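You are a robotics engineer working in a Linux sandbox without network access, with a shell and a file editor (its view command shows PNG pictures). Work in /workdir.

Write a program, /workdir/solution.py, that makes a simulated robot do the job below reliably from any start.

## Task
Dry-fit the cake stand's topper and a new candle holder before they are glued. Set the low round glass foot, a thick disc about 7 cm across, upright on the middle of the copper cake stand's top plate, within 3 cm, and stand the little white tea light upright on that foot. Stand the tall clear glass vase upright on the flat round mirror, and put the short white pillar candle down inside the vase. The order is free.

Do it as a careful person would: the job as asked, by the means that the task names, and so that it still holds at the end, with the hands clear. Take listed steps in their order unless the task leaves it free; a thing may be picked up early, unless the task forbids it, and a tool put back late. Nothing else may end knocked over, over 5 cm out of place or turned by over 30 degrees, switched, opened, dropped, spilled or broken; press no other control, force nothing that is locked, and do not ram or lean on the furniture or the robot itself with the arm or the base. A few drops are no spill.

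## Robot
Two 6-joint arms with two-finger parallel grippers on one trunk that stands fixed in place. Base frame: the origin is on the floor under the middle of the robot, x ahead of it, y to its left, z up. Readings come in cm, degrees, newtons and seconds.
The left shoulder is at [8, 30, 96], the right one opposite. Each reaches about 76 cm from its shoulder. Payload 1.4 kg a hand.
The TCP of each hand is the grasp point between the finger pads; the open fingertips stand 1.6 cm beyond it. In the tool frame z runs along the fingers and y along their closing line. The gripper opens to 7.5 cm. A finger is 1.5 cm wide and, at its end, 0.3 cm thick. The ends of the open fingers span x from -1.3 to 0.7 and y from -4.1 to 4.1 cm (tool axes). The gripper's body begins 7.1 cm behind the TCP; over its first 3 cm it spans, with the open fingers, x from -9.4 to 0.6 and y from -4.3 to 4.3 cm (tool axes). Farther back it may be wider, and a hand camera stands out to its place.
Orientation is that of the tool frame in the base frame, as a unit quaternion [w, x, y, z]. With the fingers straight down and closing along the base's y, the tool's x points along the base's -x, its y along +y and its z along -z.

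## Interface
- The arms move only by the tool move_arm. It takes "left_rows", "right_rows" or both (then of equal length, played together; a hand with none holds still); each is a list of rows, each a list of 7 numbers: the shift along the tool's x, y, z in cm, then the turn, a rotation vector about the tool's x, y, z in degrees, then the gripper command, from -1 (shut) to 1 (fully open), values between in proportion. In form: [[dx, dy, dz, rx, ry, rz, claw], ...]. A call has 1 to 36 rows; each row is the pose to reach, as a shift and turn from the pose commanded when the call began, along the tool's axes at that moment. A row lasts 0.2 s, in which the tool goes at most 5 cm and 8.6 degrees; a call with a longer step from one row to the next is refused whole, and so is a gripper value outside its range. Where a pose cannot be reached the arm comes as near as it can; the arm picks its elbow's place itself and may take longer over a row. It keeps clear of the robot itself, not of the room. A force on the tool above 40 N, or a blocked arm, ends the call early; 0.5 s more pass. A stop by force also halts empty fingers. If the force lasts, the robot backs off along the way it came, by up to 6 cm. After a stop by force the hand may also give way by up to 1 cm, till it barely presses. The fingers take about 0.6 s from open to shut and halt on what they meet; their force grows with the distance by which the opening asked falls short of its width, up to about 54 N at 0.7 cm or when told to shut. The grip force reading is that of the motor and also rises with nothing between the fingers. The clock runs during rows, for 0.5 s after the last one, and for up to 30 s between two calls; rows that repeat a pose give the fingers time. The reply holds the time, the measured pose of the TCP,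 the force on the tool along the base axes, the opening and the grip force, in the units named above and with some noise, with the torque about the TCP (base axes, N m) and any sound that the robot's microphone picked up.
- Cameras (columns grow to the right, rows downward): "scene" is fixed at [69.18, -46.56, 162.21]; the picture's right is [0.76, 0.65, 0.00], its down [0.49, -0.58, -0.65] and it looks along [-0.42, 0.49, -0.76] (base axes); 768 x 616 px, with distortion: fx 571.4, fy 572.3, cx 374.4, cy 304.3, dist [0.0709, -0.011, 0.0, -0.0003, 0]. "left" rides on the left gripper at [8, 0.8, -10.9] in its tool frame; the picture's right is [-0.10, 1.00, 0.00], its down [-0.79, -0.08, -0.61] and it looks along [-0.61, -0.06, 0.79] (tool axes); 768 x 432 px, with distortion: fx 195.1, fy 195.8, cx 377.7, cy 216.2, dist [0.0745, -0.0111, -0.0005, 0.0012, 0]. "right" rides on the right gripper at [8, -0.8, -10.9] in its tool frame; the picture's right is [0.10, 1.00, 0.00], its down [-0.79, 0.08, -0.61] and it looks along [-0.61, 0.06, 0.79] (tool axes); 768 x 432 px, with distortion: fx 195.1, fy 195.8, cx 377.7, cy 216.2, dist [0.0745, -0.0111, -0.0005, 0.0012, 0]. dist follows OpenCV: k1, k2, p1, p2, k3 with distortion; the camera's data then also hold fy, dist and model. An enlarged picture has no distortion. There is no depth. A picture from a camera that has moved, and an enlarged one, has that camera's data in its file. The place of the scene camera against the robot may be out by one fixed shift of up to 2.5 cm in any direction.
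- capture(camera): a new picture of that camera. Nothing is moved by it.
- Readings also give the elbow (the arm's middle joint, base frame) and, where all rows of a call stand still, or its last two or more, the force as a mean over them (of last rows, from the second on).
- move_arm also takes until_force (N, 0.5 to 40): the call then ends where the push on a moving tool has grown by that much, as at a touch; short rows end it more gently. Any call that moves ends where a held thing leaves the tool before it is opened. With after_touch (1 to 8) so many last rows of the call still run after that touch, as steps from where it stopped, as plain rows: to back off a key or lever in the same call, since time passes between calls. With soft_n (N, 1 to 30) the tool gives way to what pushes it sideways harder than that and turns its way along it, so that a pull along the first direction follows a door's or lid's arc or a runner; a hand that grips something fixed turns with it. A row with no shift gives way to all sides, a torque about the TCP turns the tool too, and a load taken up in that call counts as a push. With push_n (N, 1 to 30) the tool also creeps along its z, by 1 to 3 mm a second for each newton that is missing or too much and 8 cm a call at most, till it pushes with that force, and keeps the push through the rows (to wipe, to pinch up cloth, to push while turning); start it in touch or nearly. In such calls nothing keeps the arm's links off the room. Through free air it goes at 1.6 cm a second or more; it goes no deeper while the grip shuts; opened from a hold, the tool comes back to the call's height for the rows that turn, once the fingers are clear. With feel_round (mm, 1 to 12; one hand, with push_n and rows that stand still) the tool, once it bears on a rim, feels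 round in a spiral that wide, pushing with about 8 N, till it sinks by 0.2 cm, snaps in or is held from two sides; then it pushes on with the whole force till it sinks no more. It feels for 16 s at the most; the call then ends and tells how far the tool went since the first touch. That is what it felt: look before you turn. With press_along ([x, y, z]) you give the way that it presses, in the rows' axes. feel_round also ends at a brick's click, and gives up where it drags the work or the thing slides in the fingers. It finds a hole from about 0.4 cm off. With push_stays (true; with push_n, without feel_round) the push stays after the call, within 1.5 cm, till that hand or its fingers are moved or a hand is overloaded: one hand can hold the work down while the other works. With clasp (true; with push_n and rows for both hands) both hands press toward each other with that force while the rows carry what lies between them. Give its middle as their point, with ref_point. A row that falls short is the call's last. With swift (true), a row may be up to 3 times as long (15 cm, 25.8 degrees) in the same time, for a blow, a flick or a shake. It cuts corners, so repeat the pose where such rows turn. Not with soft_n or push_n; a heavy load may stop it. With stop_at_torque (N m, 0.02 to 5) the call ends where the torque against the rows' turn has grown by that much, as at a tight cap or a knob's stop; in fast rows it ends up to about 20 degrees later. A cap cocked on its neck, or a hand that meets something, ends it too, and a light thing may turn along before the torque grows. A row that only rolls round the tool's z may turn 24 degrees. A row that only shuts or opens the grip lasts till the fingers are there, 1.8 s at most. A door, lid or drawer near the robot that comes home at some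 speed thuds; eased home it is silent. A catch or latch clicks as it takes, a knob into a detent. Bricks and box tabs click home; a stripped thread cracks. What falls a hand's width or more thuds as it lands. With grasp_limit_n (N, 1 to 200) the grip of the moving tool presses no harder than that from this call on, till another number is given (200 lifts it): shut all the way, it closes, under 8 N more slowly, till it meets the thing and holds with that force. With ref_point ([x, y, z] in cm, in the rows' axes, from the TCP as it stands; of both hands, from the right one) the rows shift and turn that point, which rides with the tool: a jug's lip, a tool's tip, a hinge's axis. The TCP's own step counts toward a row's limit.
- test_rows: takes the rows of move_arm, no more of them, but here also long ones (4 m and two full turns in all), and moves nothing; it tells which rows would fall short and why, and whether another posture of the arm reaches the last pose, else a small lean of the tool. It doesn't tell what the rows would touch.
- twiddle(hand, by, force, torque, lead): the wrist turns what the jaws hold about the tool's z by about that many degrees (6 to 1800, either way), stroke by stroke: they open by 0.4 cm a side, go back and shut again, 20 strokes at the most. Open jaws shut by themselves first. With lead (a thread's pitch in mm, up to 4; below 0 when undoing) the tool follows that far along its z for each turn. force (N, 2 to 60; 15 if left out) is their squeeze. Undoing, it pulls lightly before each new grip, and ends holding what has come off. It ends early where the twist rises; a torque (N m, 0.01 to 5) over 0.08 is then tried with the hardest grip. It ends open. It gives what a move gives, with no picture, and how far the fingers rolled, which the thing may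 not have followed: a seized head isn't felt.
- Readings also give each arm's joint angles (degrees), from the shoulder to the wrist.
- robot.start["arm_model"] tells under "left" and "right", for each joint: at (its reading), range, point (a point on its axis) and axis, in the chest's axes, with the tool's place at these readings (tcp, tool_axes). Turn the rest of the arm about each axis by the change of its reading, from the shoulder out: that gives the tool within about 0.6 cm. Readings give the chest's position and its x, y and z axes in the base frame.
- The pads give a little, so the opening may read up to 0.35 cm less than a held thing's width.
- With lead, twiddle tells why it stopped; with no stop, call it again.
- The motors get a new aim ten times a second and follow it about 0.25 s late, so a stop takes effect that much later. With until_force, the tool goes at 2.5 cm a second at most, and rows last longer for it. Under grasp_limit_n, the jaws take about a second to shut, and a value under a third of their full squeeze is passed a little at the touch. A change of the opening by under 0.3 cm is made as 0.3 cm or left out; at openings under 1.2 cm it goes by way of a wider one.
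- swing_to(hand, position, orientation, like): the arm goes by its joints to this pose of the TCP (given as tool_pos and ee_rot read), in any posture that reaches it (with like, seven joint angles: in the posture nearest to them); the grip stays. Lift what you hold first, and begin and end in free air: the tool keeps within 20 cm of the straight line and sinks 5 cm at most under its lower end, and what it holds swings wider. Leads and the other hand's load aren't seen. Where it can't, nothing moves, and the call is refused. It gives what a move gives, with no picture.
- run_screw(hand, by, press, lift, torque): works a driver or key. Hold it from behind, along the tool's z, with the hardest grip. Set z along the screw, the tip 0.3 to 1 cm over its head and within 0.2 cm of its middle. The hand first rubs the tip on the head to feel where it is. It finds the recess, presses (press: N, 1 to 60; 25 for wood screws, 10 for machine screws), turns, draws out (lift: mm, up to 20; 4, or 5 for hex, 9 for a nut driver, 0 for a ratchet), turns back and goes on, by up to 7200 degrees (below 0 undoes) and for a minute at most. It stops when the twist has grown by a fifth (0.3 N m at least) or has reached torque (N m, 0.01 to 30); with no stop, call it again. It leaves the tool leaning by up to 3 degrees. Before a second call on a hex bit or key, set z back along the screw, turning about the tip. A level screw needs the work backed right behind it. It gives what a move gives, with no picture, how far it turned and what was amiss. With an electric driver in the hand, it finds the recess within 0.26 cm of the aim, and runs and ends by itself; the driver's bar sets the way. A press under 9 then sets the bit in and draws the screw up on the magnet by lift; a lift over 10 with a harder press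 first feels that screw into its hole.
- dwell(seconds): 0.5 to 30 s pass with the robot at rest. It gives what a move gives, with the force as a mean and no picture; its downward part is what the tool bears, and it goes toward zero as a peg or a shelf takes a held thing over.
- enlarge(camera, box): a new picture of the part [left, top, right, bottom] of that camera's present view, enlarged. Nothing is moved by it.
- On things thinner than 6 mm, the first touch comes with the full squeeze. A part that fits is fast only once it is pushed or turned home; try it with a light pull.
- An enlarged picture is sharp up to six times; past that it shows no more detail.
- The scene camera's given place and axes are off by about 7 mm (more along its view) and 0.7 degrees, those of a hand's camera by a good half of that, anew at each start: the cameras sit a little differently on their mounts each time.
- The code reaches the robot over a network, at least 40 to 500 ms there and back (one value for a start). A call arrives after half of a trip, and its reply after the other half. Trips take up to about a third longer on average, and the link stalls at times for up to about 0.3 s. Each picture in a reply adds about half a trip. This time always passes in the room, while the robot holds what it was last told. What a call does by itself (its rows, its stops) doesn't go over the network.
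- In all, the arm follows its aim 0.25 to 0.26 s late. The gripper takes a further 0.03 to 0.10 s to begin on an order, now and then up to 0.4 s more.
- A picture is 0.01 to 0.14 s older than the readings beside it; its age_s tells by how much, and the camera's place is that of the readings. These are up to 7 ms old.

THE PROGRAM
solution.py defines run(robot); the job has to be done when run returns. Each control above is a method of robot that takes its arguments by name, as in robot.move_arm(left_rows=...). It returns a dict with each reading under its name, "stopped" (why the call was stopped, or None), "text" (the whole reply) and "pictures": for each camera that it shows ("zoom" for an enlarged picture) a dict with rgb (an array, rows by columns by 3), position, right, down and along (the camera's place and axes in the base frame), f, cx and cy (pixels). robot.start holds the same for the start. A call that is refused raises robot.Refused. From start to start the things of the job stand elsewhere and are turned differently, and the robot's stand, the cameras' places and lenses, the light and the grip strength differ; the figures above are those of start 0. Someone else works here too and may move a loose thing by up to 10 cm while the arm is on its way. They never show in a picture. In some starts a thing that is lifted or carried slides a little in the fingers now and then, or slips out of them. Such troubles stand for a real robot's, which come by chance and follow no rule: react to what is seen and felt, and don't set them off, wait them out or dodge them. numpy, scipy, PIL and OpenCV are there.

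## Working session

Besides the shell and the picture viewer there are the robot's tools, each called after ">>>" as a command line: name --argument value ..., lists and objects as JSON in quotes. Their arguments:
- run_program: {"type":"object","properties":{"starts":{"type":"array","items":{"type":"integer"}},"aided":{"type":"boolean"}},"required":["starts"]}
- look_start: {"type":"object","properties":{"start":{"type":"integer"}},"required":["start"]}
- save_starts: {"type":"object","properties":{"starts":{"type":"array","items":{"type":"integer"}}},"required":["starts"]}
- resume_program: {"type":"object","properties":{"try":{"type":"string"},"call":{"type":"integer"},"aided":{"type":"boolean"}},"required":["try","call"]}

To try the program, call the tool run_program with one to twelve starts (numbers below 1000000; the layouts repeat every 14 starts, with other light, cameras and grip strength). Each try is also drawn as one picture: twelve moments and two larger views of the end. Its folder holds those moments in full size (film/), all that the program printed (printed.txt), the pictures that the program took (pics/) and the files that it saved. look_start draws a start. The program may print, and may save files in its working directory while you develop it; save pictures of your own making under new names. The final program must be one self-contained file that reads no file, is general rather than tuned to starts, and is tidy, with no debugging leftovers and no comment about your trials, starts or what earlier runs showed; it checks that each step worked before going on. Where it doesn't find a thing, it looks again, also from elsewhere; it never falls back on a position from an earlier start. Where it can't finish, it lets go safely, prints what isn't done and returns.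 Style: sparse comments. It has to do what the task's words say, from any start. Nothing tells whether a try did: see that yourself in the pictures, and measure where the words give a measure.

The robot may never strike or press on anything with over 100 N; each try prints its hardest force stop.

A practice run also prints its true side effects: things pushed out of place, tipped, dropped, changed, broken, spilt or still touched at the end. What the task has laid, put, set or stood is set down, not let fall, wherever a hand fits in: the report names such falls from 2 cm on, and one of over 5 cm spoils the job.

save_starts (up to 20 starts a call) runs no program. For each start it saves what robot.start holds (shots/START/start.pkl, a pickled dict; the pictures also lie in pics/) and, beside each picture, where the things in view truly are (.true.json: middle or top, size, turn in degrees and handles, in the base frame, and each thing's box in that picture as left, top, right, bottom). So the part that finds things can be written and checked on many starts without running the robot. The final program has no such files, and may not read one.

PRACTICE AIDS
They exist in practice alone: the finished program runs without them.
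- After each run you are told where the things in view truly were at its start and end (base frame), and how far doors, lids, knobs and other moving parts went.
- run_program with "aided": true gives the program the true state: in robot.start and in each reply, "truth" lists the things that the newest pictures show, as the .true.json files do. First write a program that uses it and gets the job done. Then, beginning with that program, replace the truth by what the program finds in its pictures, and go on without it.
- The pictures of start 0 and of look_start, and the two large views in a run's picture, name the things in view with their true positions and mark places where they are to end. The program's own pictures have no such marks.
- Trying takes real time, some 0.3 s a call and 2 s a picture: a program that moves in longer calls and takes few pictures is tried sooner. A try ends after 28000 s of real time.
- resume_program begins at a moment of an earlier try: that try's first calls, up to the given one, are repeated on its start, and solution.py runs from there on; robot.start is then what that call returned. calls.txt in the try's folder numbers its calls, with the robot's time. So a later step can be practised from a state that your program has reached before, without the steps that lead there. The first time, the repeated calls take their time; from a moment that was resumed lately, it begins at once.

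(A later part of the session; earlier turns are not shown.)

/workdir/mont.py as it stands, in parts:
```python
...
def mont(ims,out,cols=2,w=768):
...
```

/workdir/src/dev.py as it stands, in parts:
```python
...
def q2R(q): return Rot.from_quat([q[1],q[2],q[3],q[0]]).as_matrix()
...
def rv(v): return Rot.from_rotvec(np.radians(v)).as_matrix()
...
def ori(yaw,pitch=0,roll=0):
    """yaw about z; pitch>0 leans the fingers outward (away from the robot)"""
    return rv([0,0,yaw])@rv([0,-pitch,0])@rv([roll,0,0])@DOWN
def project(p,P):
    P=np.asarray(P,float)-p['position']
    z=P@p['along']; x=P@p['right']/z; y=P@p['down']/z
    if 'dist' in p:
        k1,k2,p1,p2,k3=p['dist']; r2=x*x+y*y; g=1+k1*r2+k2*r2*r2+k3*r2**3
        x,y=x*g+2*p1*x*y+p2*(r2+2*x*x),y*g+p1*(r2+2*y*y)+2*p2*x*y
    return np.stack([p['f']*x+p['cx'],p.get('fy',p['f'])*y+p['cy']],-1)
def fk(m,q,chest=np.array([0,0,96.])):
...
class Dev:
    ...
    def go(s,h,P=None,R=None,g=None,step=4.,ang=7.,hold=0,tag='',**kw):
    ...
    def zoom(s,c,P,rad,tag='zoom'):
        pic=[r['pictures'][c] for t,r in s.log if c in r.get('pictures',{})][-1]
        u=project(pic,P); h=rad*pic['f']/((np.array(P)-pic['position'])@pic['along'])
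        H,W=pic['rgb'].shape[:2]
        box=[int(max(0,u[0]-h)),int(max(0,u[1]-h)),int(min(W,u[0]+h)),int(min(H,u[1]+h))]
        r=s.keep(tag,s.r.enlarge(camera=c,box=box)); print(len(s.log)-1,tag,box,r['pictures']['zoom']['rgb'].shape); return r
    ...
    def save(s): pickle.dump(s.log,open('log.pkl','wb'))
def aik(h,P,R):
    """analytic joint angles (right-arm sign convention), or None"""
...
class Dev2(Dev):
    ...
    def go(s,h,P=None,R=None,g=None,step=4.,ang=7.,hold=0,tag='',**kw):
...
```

```bash
cd /workdir && cat > t.py <<'EOF'
import sys; sys.path.insert(0,'src')
from dev import *
from scipy.optimize import least_squares
np.set_printoptions(linewidth=200,suppress=True,precision=2,floatmode='fixed',sign=' ')
import json,glob
for i in range(14):
    d={}
    for f in glob.glob(f'shots/{i}/pics/*.true.json'):
        j=json.load(open(f)); j=j if isinstance(j,list) else j.get('things',j)
        for x in j: d[x['name']]=np.array(x.get('centre',x.get('top')))[:2]
    s=pickle.load(open(f'shots/{i}/start.pkl','rb'))
    print(i,*[n[:1]+str(np.round(d[k]).astype(int)) for n,k in (('S','cake stand'),('M','round mirror'),('F','glass foot'),('T','tea light'),('V','glass vase'),('C','short pillar candle'))],'L',np.round(s['left_tool_pos']).astype(int),'cam',np.round(s['pictures']['scene']['position']).astype(int))
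for run in ('008_start2','008_start8'):
    s,out=pickle.load(open(f'runs/{run}/log.pkl.reg','rb'))
    log=pickle.load(open(f'runs/{run}/log.pkl','rb')); am=log[0][1]['arm_model']
    for hand in ('right','left'):
        V=[o for o in out if o[0]==hand]
        def f(x,full=False):
            res=[]
            for h,p,y,r in V:
                q=np.array(r[h+'_joint angles']); P0,R0,_,_=fk(am[h],q); dq=np.insert(x[:6],2,0)
                P1,R1,_,_=fk(am[h],q+dq)
                c=R0.T@(p['position']-P0)
                res.append(np.r_[P1+R1@(c+x[6:9])-p['position']-y[:3]+np.r_[x[12:14],0], np.degrees(Rot.from_matrix(R1@rv(x[9:12])@R0.T@Rot.from_rotvec(y[3:]).as_matrix().T).as_rotvec())])
            res=np.array(res)
            if full: return res
            return np.r_[(res/[.2,.2,.2,.4,.4,.4]).ravel(),x[:6]/3,x[6:9]/.3,x[9:12]/.3,x[12:]/1]
        x=least_squares(f,np.zeros(14),loss='soft_l1').x
        print(run,hand,x); print(f(x,True)[::2]); print('rms',f(x,True).std(0))
EOF
python3 t.py
```

```text
0 S[ 38  20] M[42 -7] F[ 56  14] T[ 35   2] V[ 51 -29] C[60 -3] L [ 50  30  89] cam [ 69 -47 162]
1 S[ 38  20] M[42 -7] F[ 55  14] T[ 36   2] V[ 52 -15] C[63 -7] L [ 50  30  89] cam [ 84 -46 142]
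2 S[ 38  20] M[42 -7] F[ 54   7] T[29 -4] V[ 47 -24] C[64 -8] L [ 40  30  89] cam [  94    4  155]
3 S[ 38  20] M[42 -7] F[ 53  13] T[ 35   1] V[ 53 -27] C[ 59   2] L [ 40  30  89] cam [ 84 -32 160]
4 S[ 35  17] M[ 39 -11] F[ 46   5] T[33 -2] V[ 50 -29] C[53 -4] L [ 40  30  89] cam [  82   46  149]
5 S[ 42  17] M[ 46 -11] F[ 59  10] T[35 -8] V[ 59 -24] C[ 62   0] L [ 31  30  88] cam [ 127   53  156]
6 S[ 38  20] M[42 -7] F[ 50   9] T[32 -4] V[ 51 -27] C[ 64  12] L [ 40  30  89] cam [ 59 -58 154]
7 S[ 46  27] M[ 50   0] F[ 63  19] T[33 -2] V[ 53 -19] C[ 70   0] L [ 38  41  89] cam [111  -2 143]
8 S[ 42  17] M[ 46 -11] F[ 60  12] T[32 -7] V[ 63 -26] C[62 -1] L [ 31  30  88] cam [ 82 -42 162]
9 S[ 35  17] M[ 39 -11] F[ 54  12] T[32 -4] V[ 52 -30] C[ 51   2] L [ 40  30  89] cam [ 78 -47 158]
10 S[ 38  20] M[42 -7] F[ 64  11] T[32 -4] V[ 54 -30] C[ 54   5] L [ 40  30  89] cam [102 -37 196]
11 S[ 35  17] M[ 39 -11] F[ 52  10] T[32 -4] V[ 49 -30] C[55 -1] L [ 40  30  89] cam [ 65 -50 161]
12 S[ 38  20] M[42 -7] F[ 52  10] T[ 37   2] V[ 50 -27] C[ 59   2] L [ 40  30  89] cam [ 86 -34 155]
13 S[ 42  17] M[ 46 -11] F[ 59  10] T[ 38   0] V[ 56 -23] C[ 66   3] L [ 31  30  89] cam [ 83 -22 165]
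008_start2 right [-1.14 -0.12  1.62 -0.95 -2.21 -0.07  0.23  0.06 -0.40  0.22 -0.25 -0.02  0.42  0.53]
[[ 0.02 -0.09 -0.09  0.14  0.02  0.21]
 [-0.18  0.15 -0.12 -0.17 -0.03  0.02]
 [-0.24  0.03 -0.02  0.16  0.53  0.34]
 [-0.06 -0.06 -0.05  0.00  0.17  0.08]
 [ 0.04  0.06  0.13  0.02  0.02  0.20]
 [ 0.16 -0.08  0.11  0.02 -0.09 -0.59]
 [-0.10  0.32  0.09  0.07 -0.17 -0.25]
 [ 0.10 -0.04 -0.02  0.17 -0.06 -0.34]
 [ 0.25 -0.07  0.04  0.02  0.28  0.26]]
rms [ 0.15  0.13  0.09  0.11  0.21  0.28]
008_start2 left [-0.77 -1.47  1.80 -3.90 -0.10 -1.12  0.23  0.19 -0.08  0.01 -0.27 -0.02 -0.93 -0.27]
[[ 0.78  0.28 -2.04 -0.87  0.79 -0.72]
 [-0.43 -0.20 -0.10  0.23 -0.60  0.42]
 [-0.02 -1.96  2.14  3.59  0.31  1.25]
 [ 0.23 -0.01  0.17 -0.17 -0.03 -0.21]
 [-0.19 -0.07  0.07 -0.14  0.11  0.04]
 [ 0.48  0.02  0.29 -0.08  0.73  0.11]
 [-0.16 -0.00  0.19  1.10 -0.08 -0.12]]
rms [ 0.46  0.55  0.94  1.05  0.58  0.51]
008_start8 right [ 0.00  0.07 -0.47 -0.15  0.45 -1.47  0.11 -0.14 -0.02 -0.25 -0.20  0.01 -0.66  0.30]
[[ 0.03  0.01 -0.17 -0.02  0.11  0.14]
 [ 0.04 -0.02 -0.00 -0.02  0.26  0.07]
 [-0.14  0.07  0.03  0.17  0.20  0.28]
 [ 0.11 -0.00  0.01  0.07  0.12 -0.01]
 [ 0.18  0.12  0.03 -0.07  0.14  0.20]
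 [-0.43  0.74  0.87 -1.82 -0.51 -1.00]
 [-0.04  0.20 -0.02  0.12 -0.19 -0.02]
 [ 0.05 -0.06  0.01  0.11  0.02 -0.23]
 [ 0.16 -0.15 -0.10  0.00  0.29  0.29]]
rms [ 0.17  0.23  0.23  0.46  0.30  0.33]
008_start8 left [ 0.78 -0.00  1.03  2.75  3.80  3.37  0.38  0.52 -0.07  0.45 -0.09 -0.08  1.18 -0.24]
[[-0.04  0.48 -1.57  1.14 -0.91  3.51]
 [-7.11  5.16  2.96  0.07 -2.58  4.46]
 [ 0.04  0.07 -0.06 -0.84  0.51 -0.06]
 [ 2.30 -1.06  0.00  0.19  3.03  1.73]
 [ 0.22  0.15 -0.15 -0.12  0.04 -0.14]]
rms [ 2.33  1.67  1.09  0.76  1.56  1.69]
```

```bash
mkdir -p /workdir/m && cd /workdir && cat > m/a_geom.py <<'EOF'
"""Sets the glass foot and the tea light on the cake stand, and the vase with the candle on the mirror."""
import itertools
from dataclasses import dataclass, field

import cv2
import numpy as np
from scipy import ndimage
from scipy.optimize import least_squares
from scipy.spatial.transform import Rotation

TABLE = 76.0
HANDS = ("right", "left")
X, Y, Z = np.eye(3)


class Trouble(Exception):
    """A step did not work."""


# ---------------------------------------------------------------- geometry (cm, radians, 4 x 4 poses)

def shift(by):
    by = np.asarray(by, float)
    pose = np.tile(np.eye(4), by.shape[:-1] + (1, 1))
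    pose[..., :3, 3] = by
    return pose


def turn(axis, angle=1.0):
    vector = np.asarray(angle, float)[..., None] * axis
    pose = np.tile(np.eye(4), vector.shape[:-1] + (1, 1))
    pose[..., :3, :3] = Rotation.from_rotvec(vector.reshape(-1, 3)).as_matrix().reshape(pose[..., :3, :3].shape)
    return pose


def twist(six):
    return shift(six[:3]) @ turn(six[3:])


def untwist(pose):
    return np.concatenate([pose[..., :3, 3], Rotation.from_matrix(pose[..., :3, :3]).as_rotvec()], -1)


def inv(pose):
    return np.linalg.inv(pose)


def apply(pose, points):
    return points @ pose[..., :3, :3].swapaxes(-1, -2) + pose[..., :3, 3].reshape(pose.shape[:-2] + (1,) * (pose.ndim > 2) + (3,))


def norm(vectors):
    return np.linalg.norm(vectors, axis=-1)


def grid(*axes):
    return np.stack(np.meshgrid(*axes, indexing="ij"), -1)


def downward(heading, pitch, roll=0.0):
    """Tool orientation: fingers down, leaning by pitch toward the heading and by roll along the closing line."""
    return turn(Z, heading) @ turn(X, roll) @ turn(Y, np.pi - np.asarray(pitch))
EOF
cat > m/b_kin.py <<'EOF'
from a_geom import *
# ---------------------------------------------------------------- the arm's kinematics and bulk

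LINK_STEPS = np.array([[0, 0, 0], [2, 0, 0], [0, 0, 26.4], [-6, 0, 24.5], [0, 0, 7.41], [0, 0, 0]])
LINK_AXES = np.array([Z, Y, Y, Y, X, Z])
WRIST_TO_TCP = np.array([4.4, 0, 16.62])
LOWEST = np.radians([-100, -60, 24, -86, -80, -114])
HIGHEST = np.radians([100, 110, 160, 86, 80, 114])
OPEN = 7.5


def link_frames(base, joints):
    """The frames of the six links, then of the TCP."""
    frames = [shift(base)]
    for k, (step, axis) in enumerate(zip(LINK_STEPS, LINK_AXES)):
        frames.append(frames[-1] @ shift(step) @ turn(axis, joints[..., k]))
    return frames[1:] + [frames[-1] @ shift(WRIST_TO_TCP)]


def solve_joints(base, pose):
    """Joint angles for TCP poses, elbow up; NaN beyond the arm's length."""
    wrist = pose[..., :3, 3] - pose[..., :3, :3] @ WRIST_TO_TCP - base
    swing = np.arctan2(wrist[..., 1], wrist[..., 0])
    m = turn(Z, -swing) @ pose
    slope = np.arctan2(m[..., 0, 2], m[..., 2, 2]) % (2 * np.pi)
    out = norm(wrist[..., :2]) - LINK_STEPS[1, 0] - LINK_STEPS[4, 2] * np.sin(slope)
    up = wrist[..., 2] - LINK_STEPS[4, 2] * np.cos(slope)
    upper, fore = norm(LINK_STEPS[2:4])
    with np.errstate(invalid="ignore"):
        bend = np.arccos((out ** 2 + up ** 2 - upper ** 2 - fore ** 2) / (2 * upper * fore))
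    shoulder = np.arctan2(out, up) - np.arctan2(fore * np.sin(bend), upper + fore * np.cos(bend))
    elbow = bend - np.arctan2(LINK_STEPS[3, 0], LINK_STEPS[3, 2])
    return np.stack([swing, shoulder, elbow, slope - shoulder - elbow,
                     -np.arcsin(m[..., 1, 2].clip(-1, 1)), np.arctan2(m[..., 1, 0], m[..., 1, 1])], -1)


def slack(joints):
    """How far the joints stay from their nearest limit."""
    return np.nan_to_num(np.minimum(joints - LOWEST, HIGHEST - joints), nan=-1).min(-1)


def chain(first, last, count):
    return np.linspace(first, last, count)


# Spheres (x, y, z, radius) in the frames of link_frames.
BULK = {
    1: chain([0, 0, 0, 4.2], [0, 0, 26.4, 4.2], 7),
    2: np.vstack([chain([-5.5, 0, 4, 3.8], [-6, 0, 24.5, 3.8], 7), [[-2, 0, 2, 4.5]]]),
    3: np.array([[0, 0, 3.5, 3.8], [-3, 0, 7.4, 3.5], [-6.5, 0, 7.4, 3.5]]),
    6: np.vstack([[[x, y, -8.6, 2.2] for x in (-1.2, -4.4, -7.6) for y in (-2.6, 0, 2.6)],
                  [[-4.4, 0, -12.5, 3.5], [-8, 0, -12, 3], [-4.4, 0, -16.6, 3.6],
                   [0.5, 0, -13, 2.2], [4.5, 0, -13, 2.2], [8.7, 0, -11.9, 3.4]]]),
}
FINGER = np.array([[0, 0.15, 1.25, 0.4], [-0.2, 0.3, 0.3, 0.7], [-0.4, 0.5, -1, 1], [-0.6, 0.7, -2.8, 1.3],
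                   [-2.4, 0.5, -3.2, 1.2], [-0.8, 1, -5.2, 1.6], [-3.6, 0.8, -5.4, 1.5], [-6.3, 0.5, -6, 1.4]])


def finger_spheres(opening):
    finger = FINGER + [0, opening / 2, 0, 0]
    return np.vstack([finger, finger * [1, -1, 1, 1]])


def placed(frame, spheres):
    centres = apply(frame, spheres[:, :3])
    return np.concatenate([centres, np.broadcast_to(spheres[:, 3:], centres.shape[:-1] + (1,))], -1)
EOF
cat > t.py <<'EOF'
import sys; sys.path.insert(0,'src'); sys.path.insert(0,'m')
import dev, pickle
from b_kin import *
from mont import mont
np.set_printoptions(linewidth=200,suppress=True,precision=2)
def rd(r,h):
    T=np.eye(4); T[:3,:3]=dev.q2R(r[h+'_ee_rot']); T[:3,3]=r[h+'_tool_pos']; return T
out=[]
for run in ('003_start0','004_start4','006_start4','007_start2','009_start11'):
    log=pickle.load(open(f'runs/{run}/log.pkl','rb')); last=None; n=0
    for i,(t,r) in enumerate(log):
        if 'right_tool_pos' in r: last=r
        p=r.get('pictures',{}).get('scene')
        if p is None: continue
        im=cv2.resize(p['rgb'][...,::-1],None,fx=2,fy=2)
        for h,b in (('left',[6,30,96]),('right',[6,-30,96])):
            q=solve_joints(np.array(b),rd(last,h)); F=link_frames(b,q)
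            assert abs(F[6]-rd(last,h)).max()<1e-6
            S=np.vstack([placed(F[k],v) for k,v in BULK.items()]+[placed(F[6],finger_spheres(last[h+'_grip_width']))])
            for s in S:
                u=dev.project(p,s[:3])*2+.5; z=(s[:3]-p['position'])@p['along']
                cv2.circle(im,(int(u[0]),int(u[1])),int(2*p['f']*s[3]/z),(0,255,0),1,cv2.LINE_AA)
        cv2.imwrite(f'v/ov_{run}_{i}.png',im); out.append(f'v/ov_{run}_{i}.png')
    print(run,np.degrees(q),last['right_joint angles'])
print(out)
EOF
python3 t.py; cat mont.py
```

```text
003_start0 [42.21 58.79 18.22 87.04 -0.28 -1.04] [41.9, 58.5, 0.0, 18.0, 86.6, 89.7, -1.1]
004_start4 [ 1.28 21.58 92.46 37.14  0.61  0.65] [1.4, 23.6, 0.0, 79.1, 56.3, 90.5, 0.6]
006_start4 [ 31.55  28.78 122.   -13.81 -15.47 -17.11] [31.5, 28.8, 0.0, 122.0, -13.8, 74.3, -17.2]
007_start2 [36.54 62.83 58.41 22.   -0.73 -0.59] [36.4, 58.7, 0.0, 51.3, 34.7, 89.3, -0.6]
009_start11 [41.37 74.32 16.87 70.1   0.27 -0.21] [41.3, 74.4, 0.0, 15.4, 71.2, 90.2, -0.3]
['v/ov_003_start0_0.png', 'v/ov_003_start0_12.png', 'v/ov_003_start0_19.png', 'v/ov_003_start0_26.png', 'v/ov_004_start4_0.png', 'v/ov_004_start4_9.png', 'v/ov_004_start4_13.png', 'v/ov_004_start4_18.png', 'v/ov_004_start4_20.png', 'v/ov_004_start4_22.png', 'v/ov_004_start4_26.png', 'v/ov_004_start4_29.png', 'v/ov_004_start4_31.png', 'v/ov_004_start4_33.png', 'v/ov_004_start4_35.png', 'v/ov_004_start4_37.png', 'v/ov_004_start4_39.png', 'v/ov_004_start4_41.png', 'v/ov_004_start4_43.png', 'v/ov_004_start4_45.png', 'v/ov_004_start4_47.png', 'v/ov_004_start4_49.png', 'v/ov_004_start4_51.png', 'v/ov_004_start4_53.png', 'v/ov_004_start4_56.png', 'v/ov_004_start4_59.png', 'v/ov_004_start4_62.png', 'v/ov_004_start4_68.png', 'v/ov_006_start4_0.png', 'v/ov_006_start4_21.png',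 'v/ov_006_start4_30.png', 'v/ov_006_start4_40.png', 'v/ov_007_start2_0.png', 'v/ov_007_start2_11.png', 'v/ov_007_start2_14.png', 'v/ov_007_start2_17.png', 'v/ov_007_start2_23.png', 'v/ov_007_start2_26.png', 'v/ov_007_start2_29.png', 'v/ov_007_start2_35.png', 'v/ov_007_start2_38.png', 'v/ov_007_start2_41.png', 'v/ov_007_start2_47.png', 'v/ov_007_start2_50.png', 'v/ov_007_start2_53.png', 'v/ov_009_start11_0.png', 'v/ov_009_start11_11.png', 'v/ov_009_start11_13.png', 'v/ov_009_start11_18.png', 'v/ov_009_start11_21.png', 'v/ov_009_start11_23.png', 'v/ov_009_start11_25.png', 'v/ov_009_start11_27.png', 'v/ov_009_start11_29.png', 'v/ov_009_start11_31.png', 'v/ov_009_start11_34.png', 'v/ov_009_start11_42.png', 'v/ov_009_start11_46.png', 'v/ov_009_start11_48.png', 'v/ov_009_start11_50.png', 'v/ov_009_start11_52.png', 'v/ov_009_start11_54.png', 'v/ov_009_start11_56.png', 'v/ov_009_start11_58.png', 'v/ov_009_start11_60.png', 'v/ov_009_start11_64.png', 'v/ov_009_start11_71.png', 'v/ov_009_start11_78.png', 'v/ov_009_start11_80.png']
import sys,cv2,numpy as np
def mont(ims,out,cols=2,w=768):
    ims=[cv2.imread(i) if isinstance(i,str) else i for i in ims]
    ims=[cv2.resize(i,(w,int(i.shape[0]*w/i.shape[1])),interpolation=cv2.INTER_AREA if w<i.shape[1] else cv2.INTER_LINEAR) for i in ims]
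    rows=[]
    for k in range(0,len(ims),cols):
        a=ims[k:k+cols]; h=max(i.shape[0] for i in a)
        a=[np.pad(i,((0,h-i.shape[0]),(0,0),(0,0))) for i in a]+[np.zeros((h,w,3),np.uint8)]*(cols-len(a))
        rows.append(np.hstack(a))
    cv2.imwrite(out,np.vstack(rows))
if __name__=='__main__':
    mont(sys.argv[4:],sys.argv[1],int(sys.argv[2]),int(sys.argv[3]))
```

```bash
cd /workdir && python3 mont.py v/a.png 2 900 v/ov_007_start2_14.png v/ov_007_start2_41.png v/ov_004_start4_9.png v/ov_009_start11_46.png; rm v/ov_*
```

```text
(no output)
```

View /workdir/v/a.png

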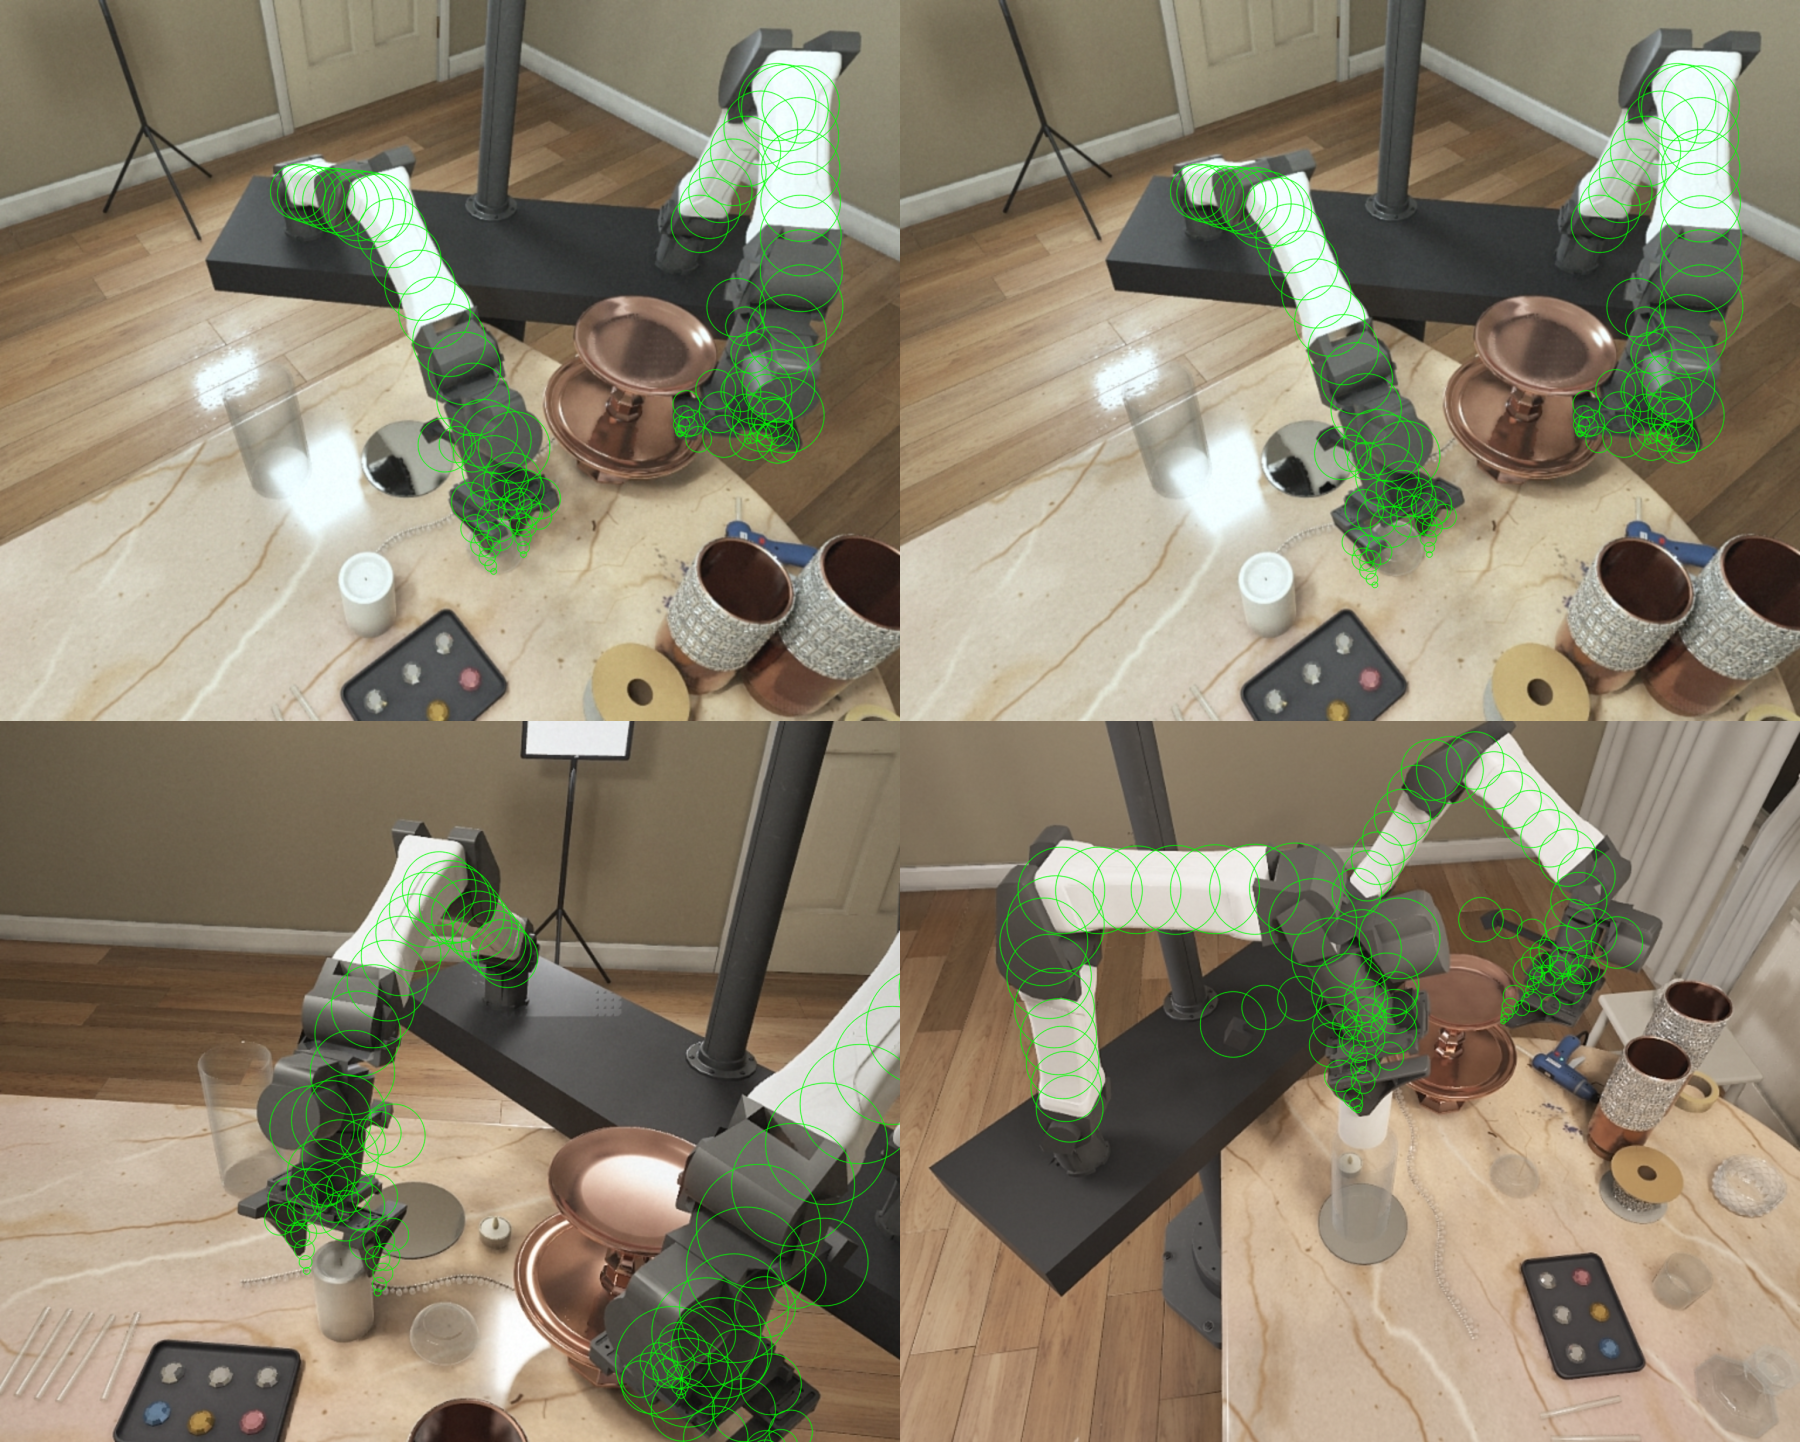

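```bash
cd /workdir && cat > src/e8.py <<'EOF'
def run(robot):
    d=Dev2(robot)
    try:
        h='right'
        d.go(h,[30,-32,101],ori(0,15))
        cam=robot.start['pictures']['scene']['position']
        P=np.array([42.,-22,108])
        v=P-cam; v/=np.linalg.norm(v)
        best={}
        rng=np.random.default_rng(0)
        for name,k in (('x',0),('y',1),('z',2)):
            cands=[]
            for R in Rot.random(60000,random_state=1).as_matrix():
                if abs(R[:,k]@v)<0.995 or R[2,2]>0.75: continue
                q=aik(h,P,R)
                if q is None or not(-60<q[1]<100 and 25<q[3]<155 and abs(q[4])<84 and 10<q[5]<170 and abs(q[6])<112): continue
                if (P+R@[9,0,-12])[2]<98 or (P+R@[-4,0,-16])[2]<98: continue
                cands.append((abs(R[:,k]@v),R,q))
            if not cands: print('none',name); continue
            _,R,q=max(cands,key=lambda c:c[0])
            print(name,q)
            try: d.swing(h,P,R)
            except robot.Refused as e: print(e); continue
            for g in (1,-1):
                d.go(h,g=g,hold=4)
                d.zoom('scene',P+R@[-1,0,-8],17,tag=name+str(g))
    finally: d.save()
EOF
cat src/dev.py src/e8.py > solution.py
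```

```text
(no output)
```

>>> run_program --starts '[0]' --aided true

```text
start 0: the program ran to its end; ended at 14 s after 11 calls; force stops 0; side effects: none; picture: runs/010_start0/film.png
truly, at the start (base frame, cm): glass foot middle [56.1, 13.5, 77.2], turned -151.0 degrees; cake stand's top plate top [38.3, 20.3, 97.6], turned -45.0 degrees; tea light middle [35.0, 1.8, 77.8], turned -157.0 degrees; glass foot's top top [56.1, 13.5, 78.5], turned -151.0 degrees; glass vase middle [50.8, -29.3, 85.0], turned 124.0 degrees; round mirror top [42.4, -7.1, 76.3], turned -45.0 degrees; short pillar candle middle [60.3, -2.8, 80.7], turned 132.0 degrees; glue gun switch middle [50.2, 37.4, 79.0], slid to 0.6 (shut 0.0, open 0.6); loaded glue stick middle [46.7, 35.7, 77.6], slid to 0.0 (shut 0.0, open 9.6); glue gun middle [55.2, 39.2, 77.3], turned -9.0 degrees; glue gun trigger middle [53.2, 38.8, 77.3], turned to -0.0 degrees (shut 0.0, open 17.0); cake stand middle [38.4, 20.1, 87.5], turned -45.0 degrees; short candle holder middle [64.5, 27.9, 85.8], turned -25.0 degrees; wire stand middle [59.3, 35.8, 77.4], turned to -0.0 degrees (shut 0.0, open 75.0); tall candle holder middle [65.1, 36.9, 87.8], turned -5.0 degrees; ribbon spool middle [70.6, 21.2, 78.9], turned -45.0 degrees
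truly, at the end (base frame, cm): glass foot middle [56.1, 13.5, 77.2], turned -151.0 degrees; cake stand's top plate top [38.3, 20.3, 97.6], turned -45.0 degrees; tea light middle [35.0, 1.8, 77.8], turned -157.0 degrees; glass foot's top top [56.1, 13.5, 78.5], turned -151.0 degrees; glass vase middle [50.8, -29.3, 85.0], turned 124.0 degrees; round mirror top [42.4, -7.1, 76.3], turned -45.0 degrees; short pillar candle middle [60.3, -2.8, 80.7], turned 132.0 degrees; glue gun switch middle [50.2, 37.4, 79.0], slid to 0.6 (shut 0.0, open 0.6); loaded glue stick middle [46.7, 35.7, 77.6], slid to 0.0 (shut 0.0, open 9.6); glue gun middle [55.2, 39.2, 77.3], turned -9.0 degrees; glue gun trigger middle [53.2, 38.8, 77.3], turned to -0.0 degrees (shut 0.0, open 17.0); cake stand middle [38.4, 20.1, 87.5], turned -45.0 degrees; short candle holder middle [64.5, 27.9, 85.8], turned -25.0 degrees; wire stand middle [59.3, 35.8, 77.4], turned to -0.0 degrees (shut 0.0, open 75.0); tall candle holder middle [65.1, 36.9, 87.8], turned -5.0 degrees; ribbon spool middle [70.6, 21.2, 78.9], turned -45.0 degrees
truly, parts that move: glue gun switch slides from 0 (shut) to 6 (open) mm: 6 at the start, 6 to 6 on the way, 6 at the end; loaded glue stick slides from 0 (shut) to 96 (open) mm: 0 at the start, 0 to 0 on the way, 0 at the end; glue gun trigger turns from 0 (shut) to 17 (open) degrees: -0 at the start, -0 to -0 on the way, -0 at the end; wire stand turns from 0 (shut) to 75 (open) degrees: -0 at the start, -0 to -0 on the way, -0 at the end
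1  right t 1.4 cmd [ 30. -32. 101.] err [-0.25  0.2  -0.32] rot [-0.2  0.2 -0.3] F [0.2, 1.0, -2.1] w 7.49 0.1 
x [  4.09998592 -24.72348085   0.         128.46697595   7.00170016
  77.26823799  23.95846806]
2 swing right t 2.8 cmd [ 42. -22. 108.] err [ 0.21 -0.19  0.11] rot [-0.3 -0.  -0.2] F [2.6, -0.2, 2.6] w 7.49 0.0 
3  right t 4.6 cmd [ 42. -22. 108.] err [ 0.21 -0.19  0.1 ] rot [-0.3  0.  -0.2] F [2.4, -0.9, 1.4] w 7.49 0.1 
4 x1 [115, 182, 421, 487] (614, 768, 3)
5  right t 7.1 cmd [ 42. -22. 108.] err [ 0.08 -0.1  -0.05] rot [-0.2  0.2 -0.2] F [0.8, -0.1, 0.6] w 0.0 37.7 
6 x-1 [115, 182, 421, 487] (614, 768, 3)
y [ 34.18339811  -3.65442318   0.         105.10390286  37.81962333
 134.26445088 -39.59180174]
7 swing right t 8.9 cmd [ 42. -22. 108.] err [-0.08 -0.04 -0.06] rot [ 0.7 -0.3  0.2] F [-2.8, -4.6, -3.8] w 0.0 37.9 
8  right t 11.0 cmd [ 42. -22. 108.] err [-0.07 -0.08 -0.05] rot [0.1 0.2 0.2] F [-2.0, -3.7, -2.1] w 7.46 0.1 
9 y1 [163, 153, 460, 450] (614, 768, 3)
10  right t 13.5 cmd [ 42. -22. 108.] err [-0.07 -0.03 -0.1 ] rot [ 0.1  0.1 -0. ] F [-0.3, -1.0, -0.9] w 0.0 42.0 
11 y-1 [163, 153, 460, 450] (614, 768, 3)
none z
```

```bash
cd /workdir && cat > t.py <<'EOF'
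import sys; sys.path.insert(0,'src'); sys.path.insert(0,'m')
import dev, pickle
from b_kin import *
from mont import mont
def rd(r,h):
    T=np.eye(4); T[:3,:3]=dev.q2R(r[h+'_ee_rot']); T[:3,3]=r[h+'_tool_pos']; return T
out=[]
log=pickle.load(open('runs/010_start0/log.pkl','rb'))
for i,(t,r) in enumerate(log):
    if 'right_tool_pos' in r: last=r
    p=r.get('pictures',{}).get('zoom')
    if p is None: continue
    T=rd(last,'right'); a=np.arange(-14,14,.04); b=np.arange(-26,5,.04)
    g=grid(b,a)
    P=np.stack([0*g[...,0]-4.4,g[...,1],g[...,0]],-1) if t[0]=='x' else np.stack([g[...,1],0*g[...,0],g[...,0]],-1)
    uv=dev.project(p,apply(T,P)).astype(np.float32)
    im=cv2.remap(p['rgb'][...,::-1].copy(),uv[...,0],uv[...,1],cv2.INTER_LINEAR); im=(255*(im/255)**.6).astype(np.uint8)
    for k in range(-24,14,2):
        c=(0,0,255) if k%10==0 else (255,200,0)
        im[:,int((k+14)/.04)%700][::4]=c if k>=-14 else im[:,int((k+14)/.04)%700][::4]
        if k<5: im[int((k+26)/.04)][::4]=c
    out.append(im)
mont(out,'v/a.png',2,700)
EOF
python3 t.py
```

```text
(no output)
```

View /workdir/v/a.png

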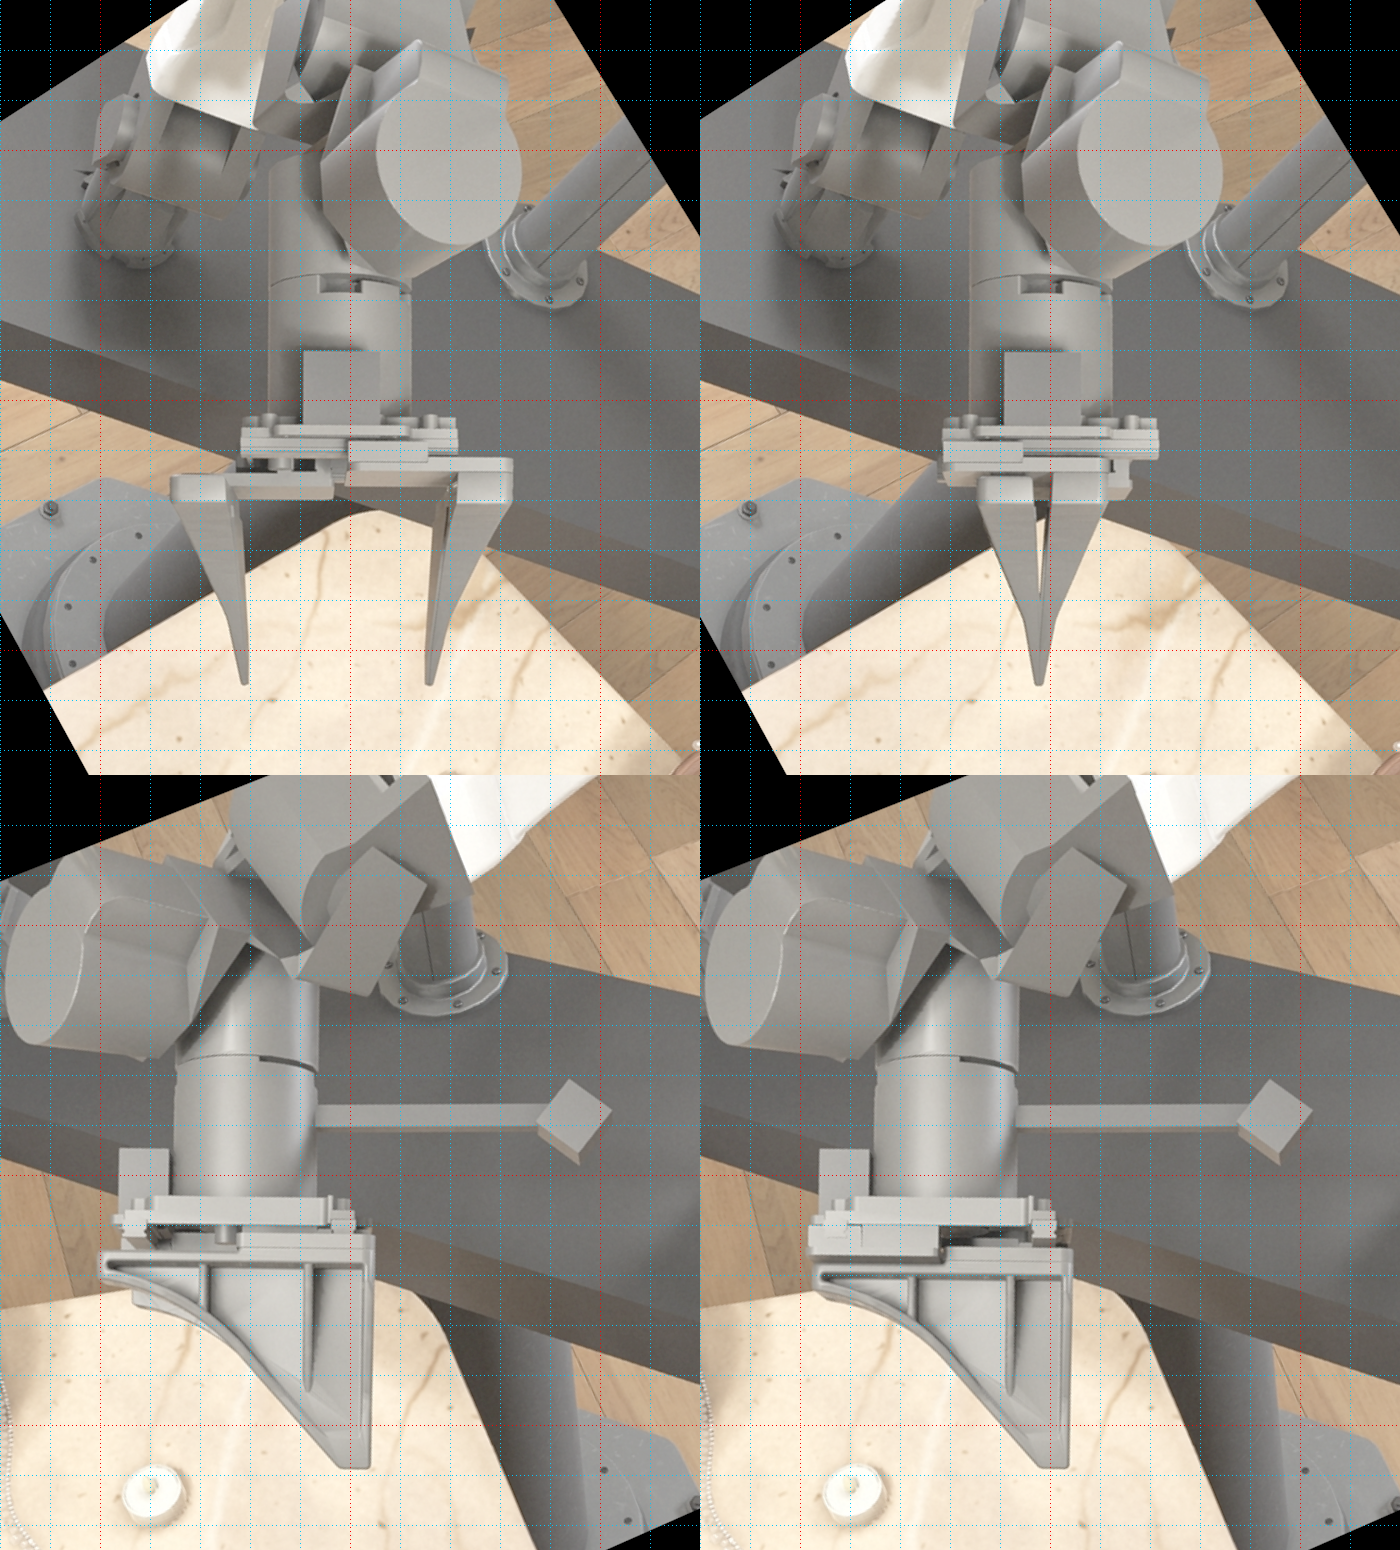

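```bash
cd /workdir && df -h . | tail -1; du -sh runs; ls runs/010_start0 runs/010_start0/pics; head -5 runs/010_start0/calls.txt | cut -c1-200
python3 - <<'EOF'
s=open('m/b_kin.py').read()
a=s.index('# Spheres (x'); b=s.index('def finger_spheres')
s=s[:a]+'''# Spheres (x, y, z, radius) in the frames of link_frames.
BULK = {
    1: np.linspace([0, 0, 9, 4.2], [0, 0, 26.4, 4.2], 5),
    2: np.vstack([np.linspace([-5.5, 0, 4, 3.8], [-6, 0, 24.5, 3.8], 7), [-2, 0, 2, 4.5]]),
    3: np.array([[0, 0, 3.5, 3.8], [-3.5, 0, 7.4, 3.4], [-7, 0, 7.4, 3.4]]),
    6: np.vstack([[[x, y, -8.2, 1.9] for x in (-0.9, -4.4, -7.9) for y in (-2.8, 0, 2.8)],
                  [[-4.4, 0, -11.8, 3.3], [-8.2, 0, -10.3, 1.9], [-4.4, 0, -16, 3.5], [8.9, 0, -12.1, 2.4]],
                  np.linspace([0, 0, -12.3, 1.2], [6, 0, -12.3, 1.2], 4)]),
}
FINGER = np.array([[0.1, 0.15, 1.2, 0.5], [0, 0.3, 0.1, 0.7], [-1.2, 0.3, 0, 0.6], [-0.2, 0.45, -1.4, 0.9],
                   [-2.2, 0.45, -1.4, 0.9], [-0.4, 0.8, -3.2, 1.2], [-2.4, 0.8, -3.2, 1.2], [-4.2, 0.8, -3.4, 1.1],
                   [-0.6, 1.3, -5.8, 1.7], [-3.3, 1.3, -5.8, 1.7], [-6, 1.3, -5.8, 1.7], [-8.4, 1.3, -6.4, 1.5]])


'''+s[b:]
s=s.replace('''def chain(first, last, count):
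    return np.linspace(first, last, count)


''','')
s=s.replace('''    with np.errstate(invalid="ignore"):
        bend = np.arccos((out ** 2 + up ** 2 - upper ** 2 - fore ** 2) / (2 * upper * fore))
''','''    bend = np.arccos(np.clip((out ** 2 + up ** 2 - upper ** 2 - fore ** 2) / (2 * upper * fore), -1, 1))
''').replace('elbow up; NaN beyond the arm\'s length.','elbow up; a pose out of reach gives angles beyond the limits.')
s=s.replace("np.nan_to_num(np.minimum(joints - LOWEST, HIGHEST - joints), nan=-1).min(-1)","np.minimum(joints - LOWEST, HIGHEST - joints).min(-1)")
open('m/b_kin.py','w').write(s)
EOF
cat > t.py <<'EOF'
import sys; sys.path.insert(0,'src'); sys.path.insert(0,'m')
import dev, pickle
from b_kin import *
from mont import mont
out=[]
for run in ('003_start0','004_start4','006_start4','007_start2','009_start11'):
    log=pickle.load(open(f'runs/{run}/log.pkl','rb'))
    print(run,[(i,t) for i,(t,r) in enumerate(log) if 'zoom' in r.get('pictures',{})])
EOF
python3 t.py
```

```text
/dev/vda        252G  2.1G   80G   3% /
489M	runs
runs/010_start0:
calls.txt
film
film.png
log.pkl
pics
printed.txt
solution.py

runs/010_start0/pics:
000_left.json
000_left.png
000_right.json
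000_right.png
000_scene.json
000_scene.png
004_zoom.json
004_zoom.png
007_zoom.json
007_zoom.png
010_zoom.json
010_zoom.png
013_zoom.json
013_zoom.png
1 1.4 s move_arm
2 2.8 s swing_to
3 4.6 s move_arm
4 4.8 s enlarge
5 7.1 s move_arm
003_start0 [(1, 'glass foot'), (2, 'tea light'), (3, 'glass vase'), (4, 'short pillar candle'), (5, 'cake stand'), (11, 'zoom'), (13, 'zoom'), (18, 'zoom'), (20, 'zoom'), (25, 'zoom'), (27, 'zoom')]
004_start4 [(5, 'zoom'), (8, 'zoom'), (10, 'zoom'), (14, 'zoom'), (25, 'zoom'), (27, 'zoom'), (64, 'zoom'), (66, 'zoom')]
006_start4 [(5, 'zoom'), (15, 'zoom'), (19, 'zoom'), (27, 'zoom'), (31, 'zoom'), (38, 'zoom'), (39, 'zoom'), (41, 'zoom')]
007_start2 [(5, 'zoom'), (9, 'zoom'), (12, 'zoom'), (21, 'zoom'), (24, 'zoom'), (33, 'zoom'), (36, 'zoom'), (45, 'zoom'), (48, 'zoom')]
009_start11 [(6, 'zoom'), (9, 'zoom'), (14, 'zoom'), (16, 'zoom')]
```

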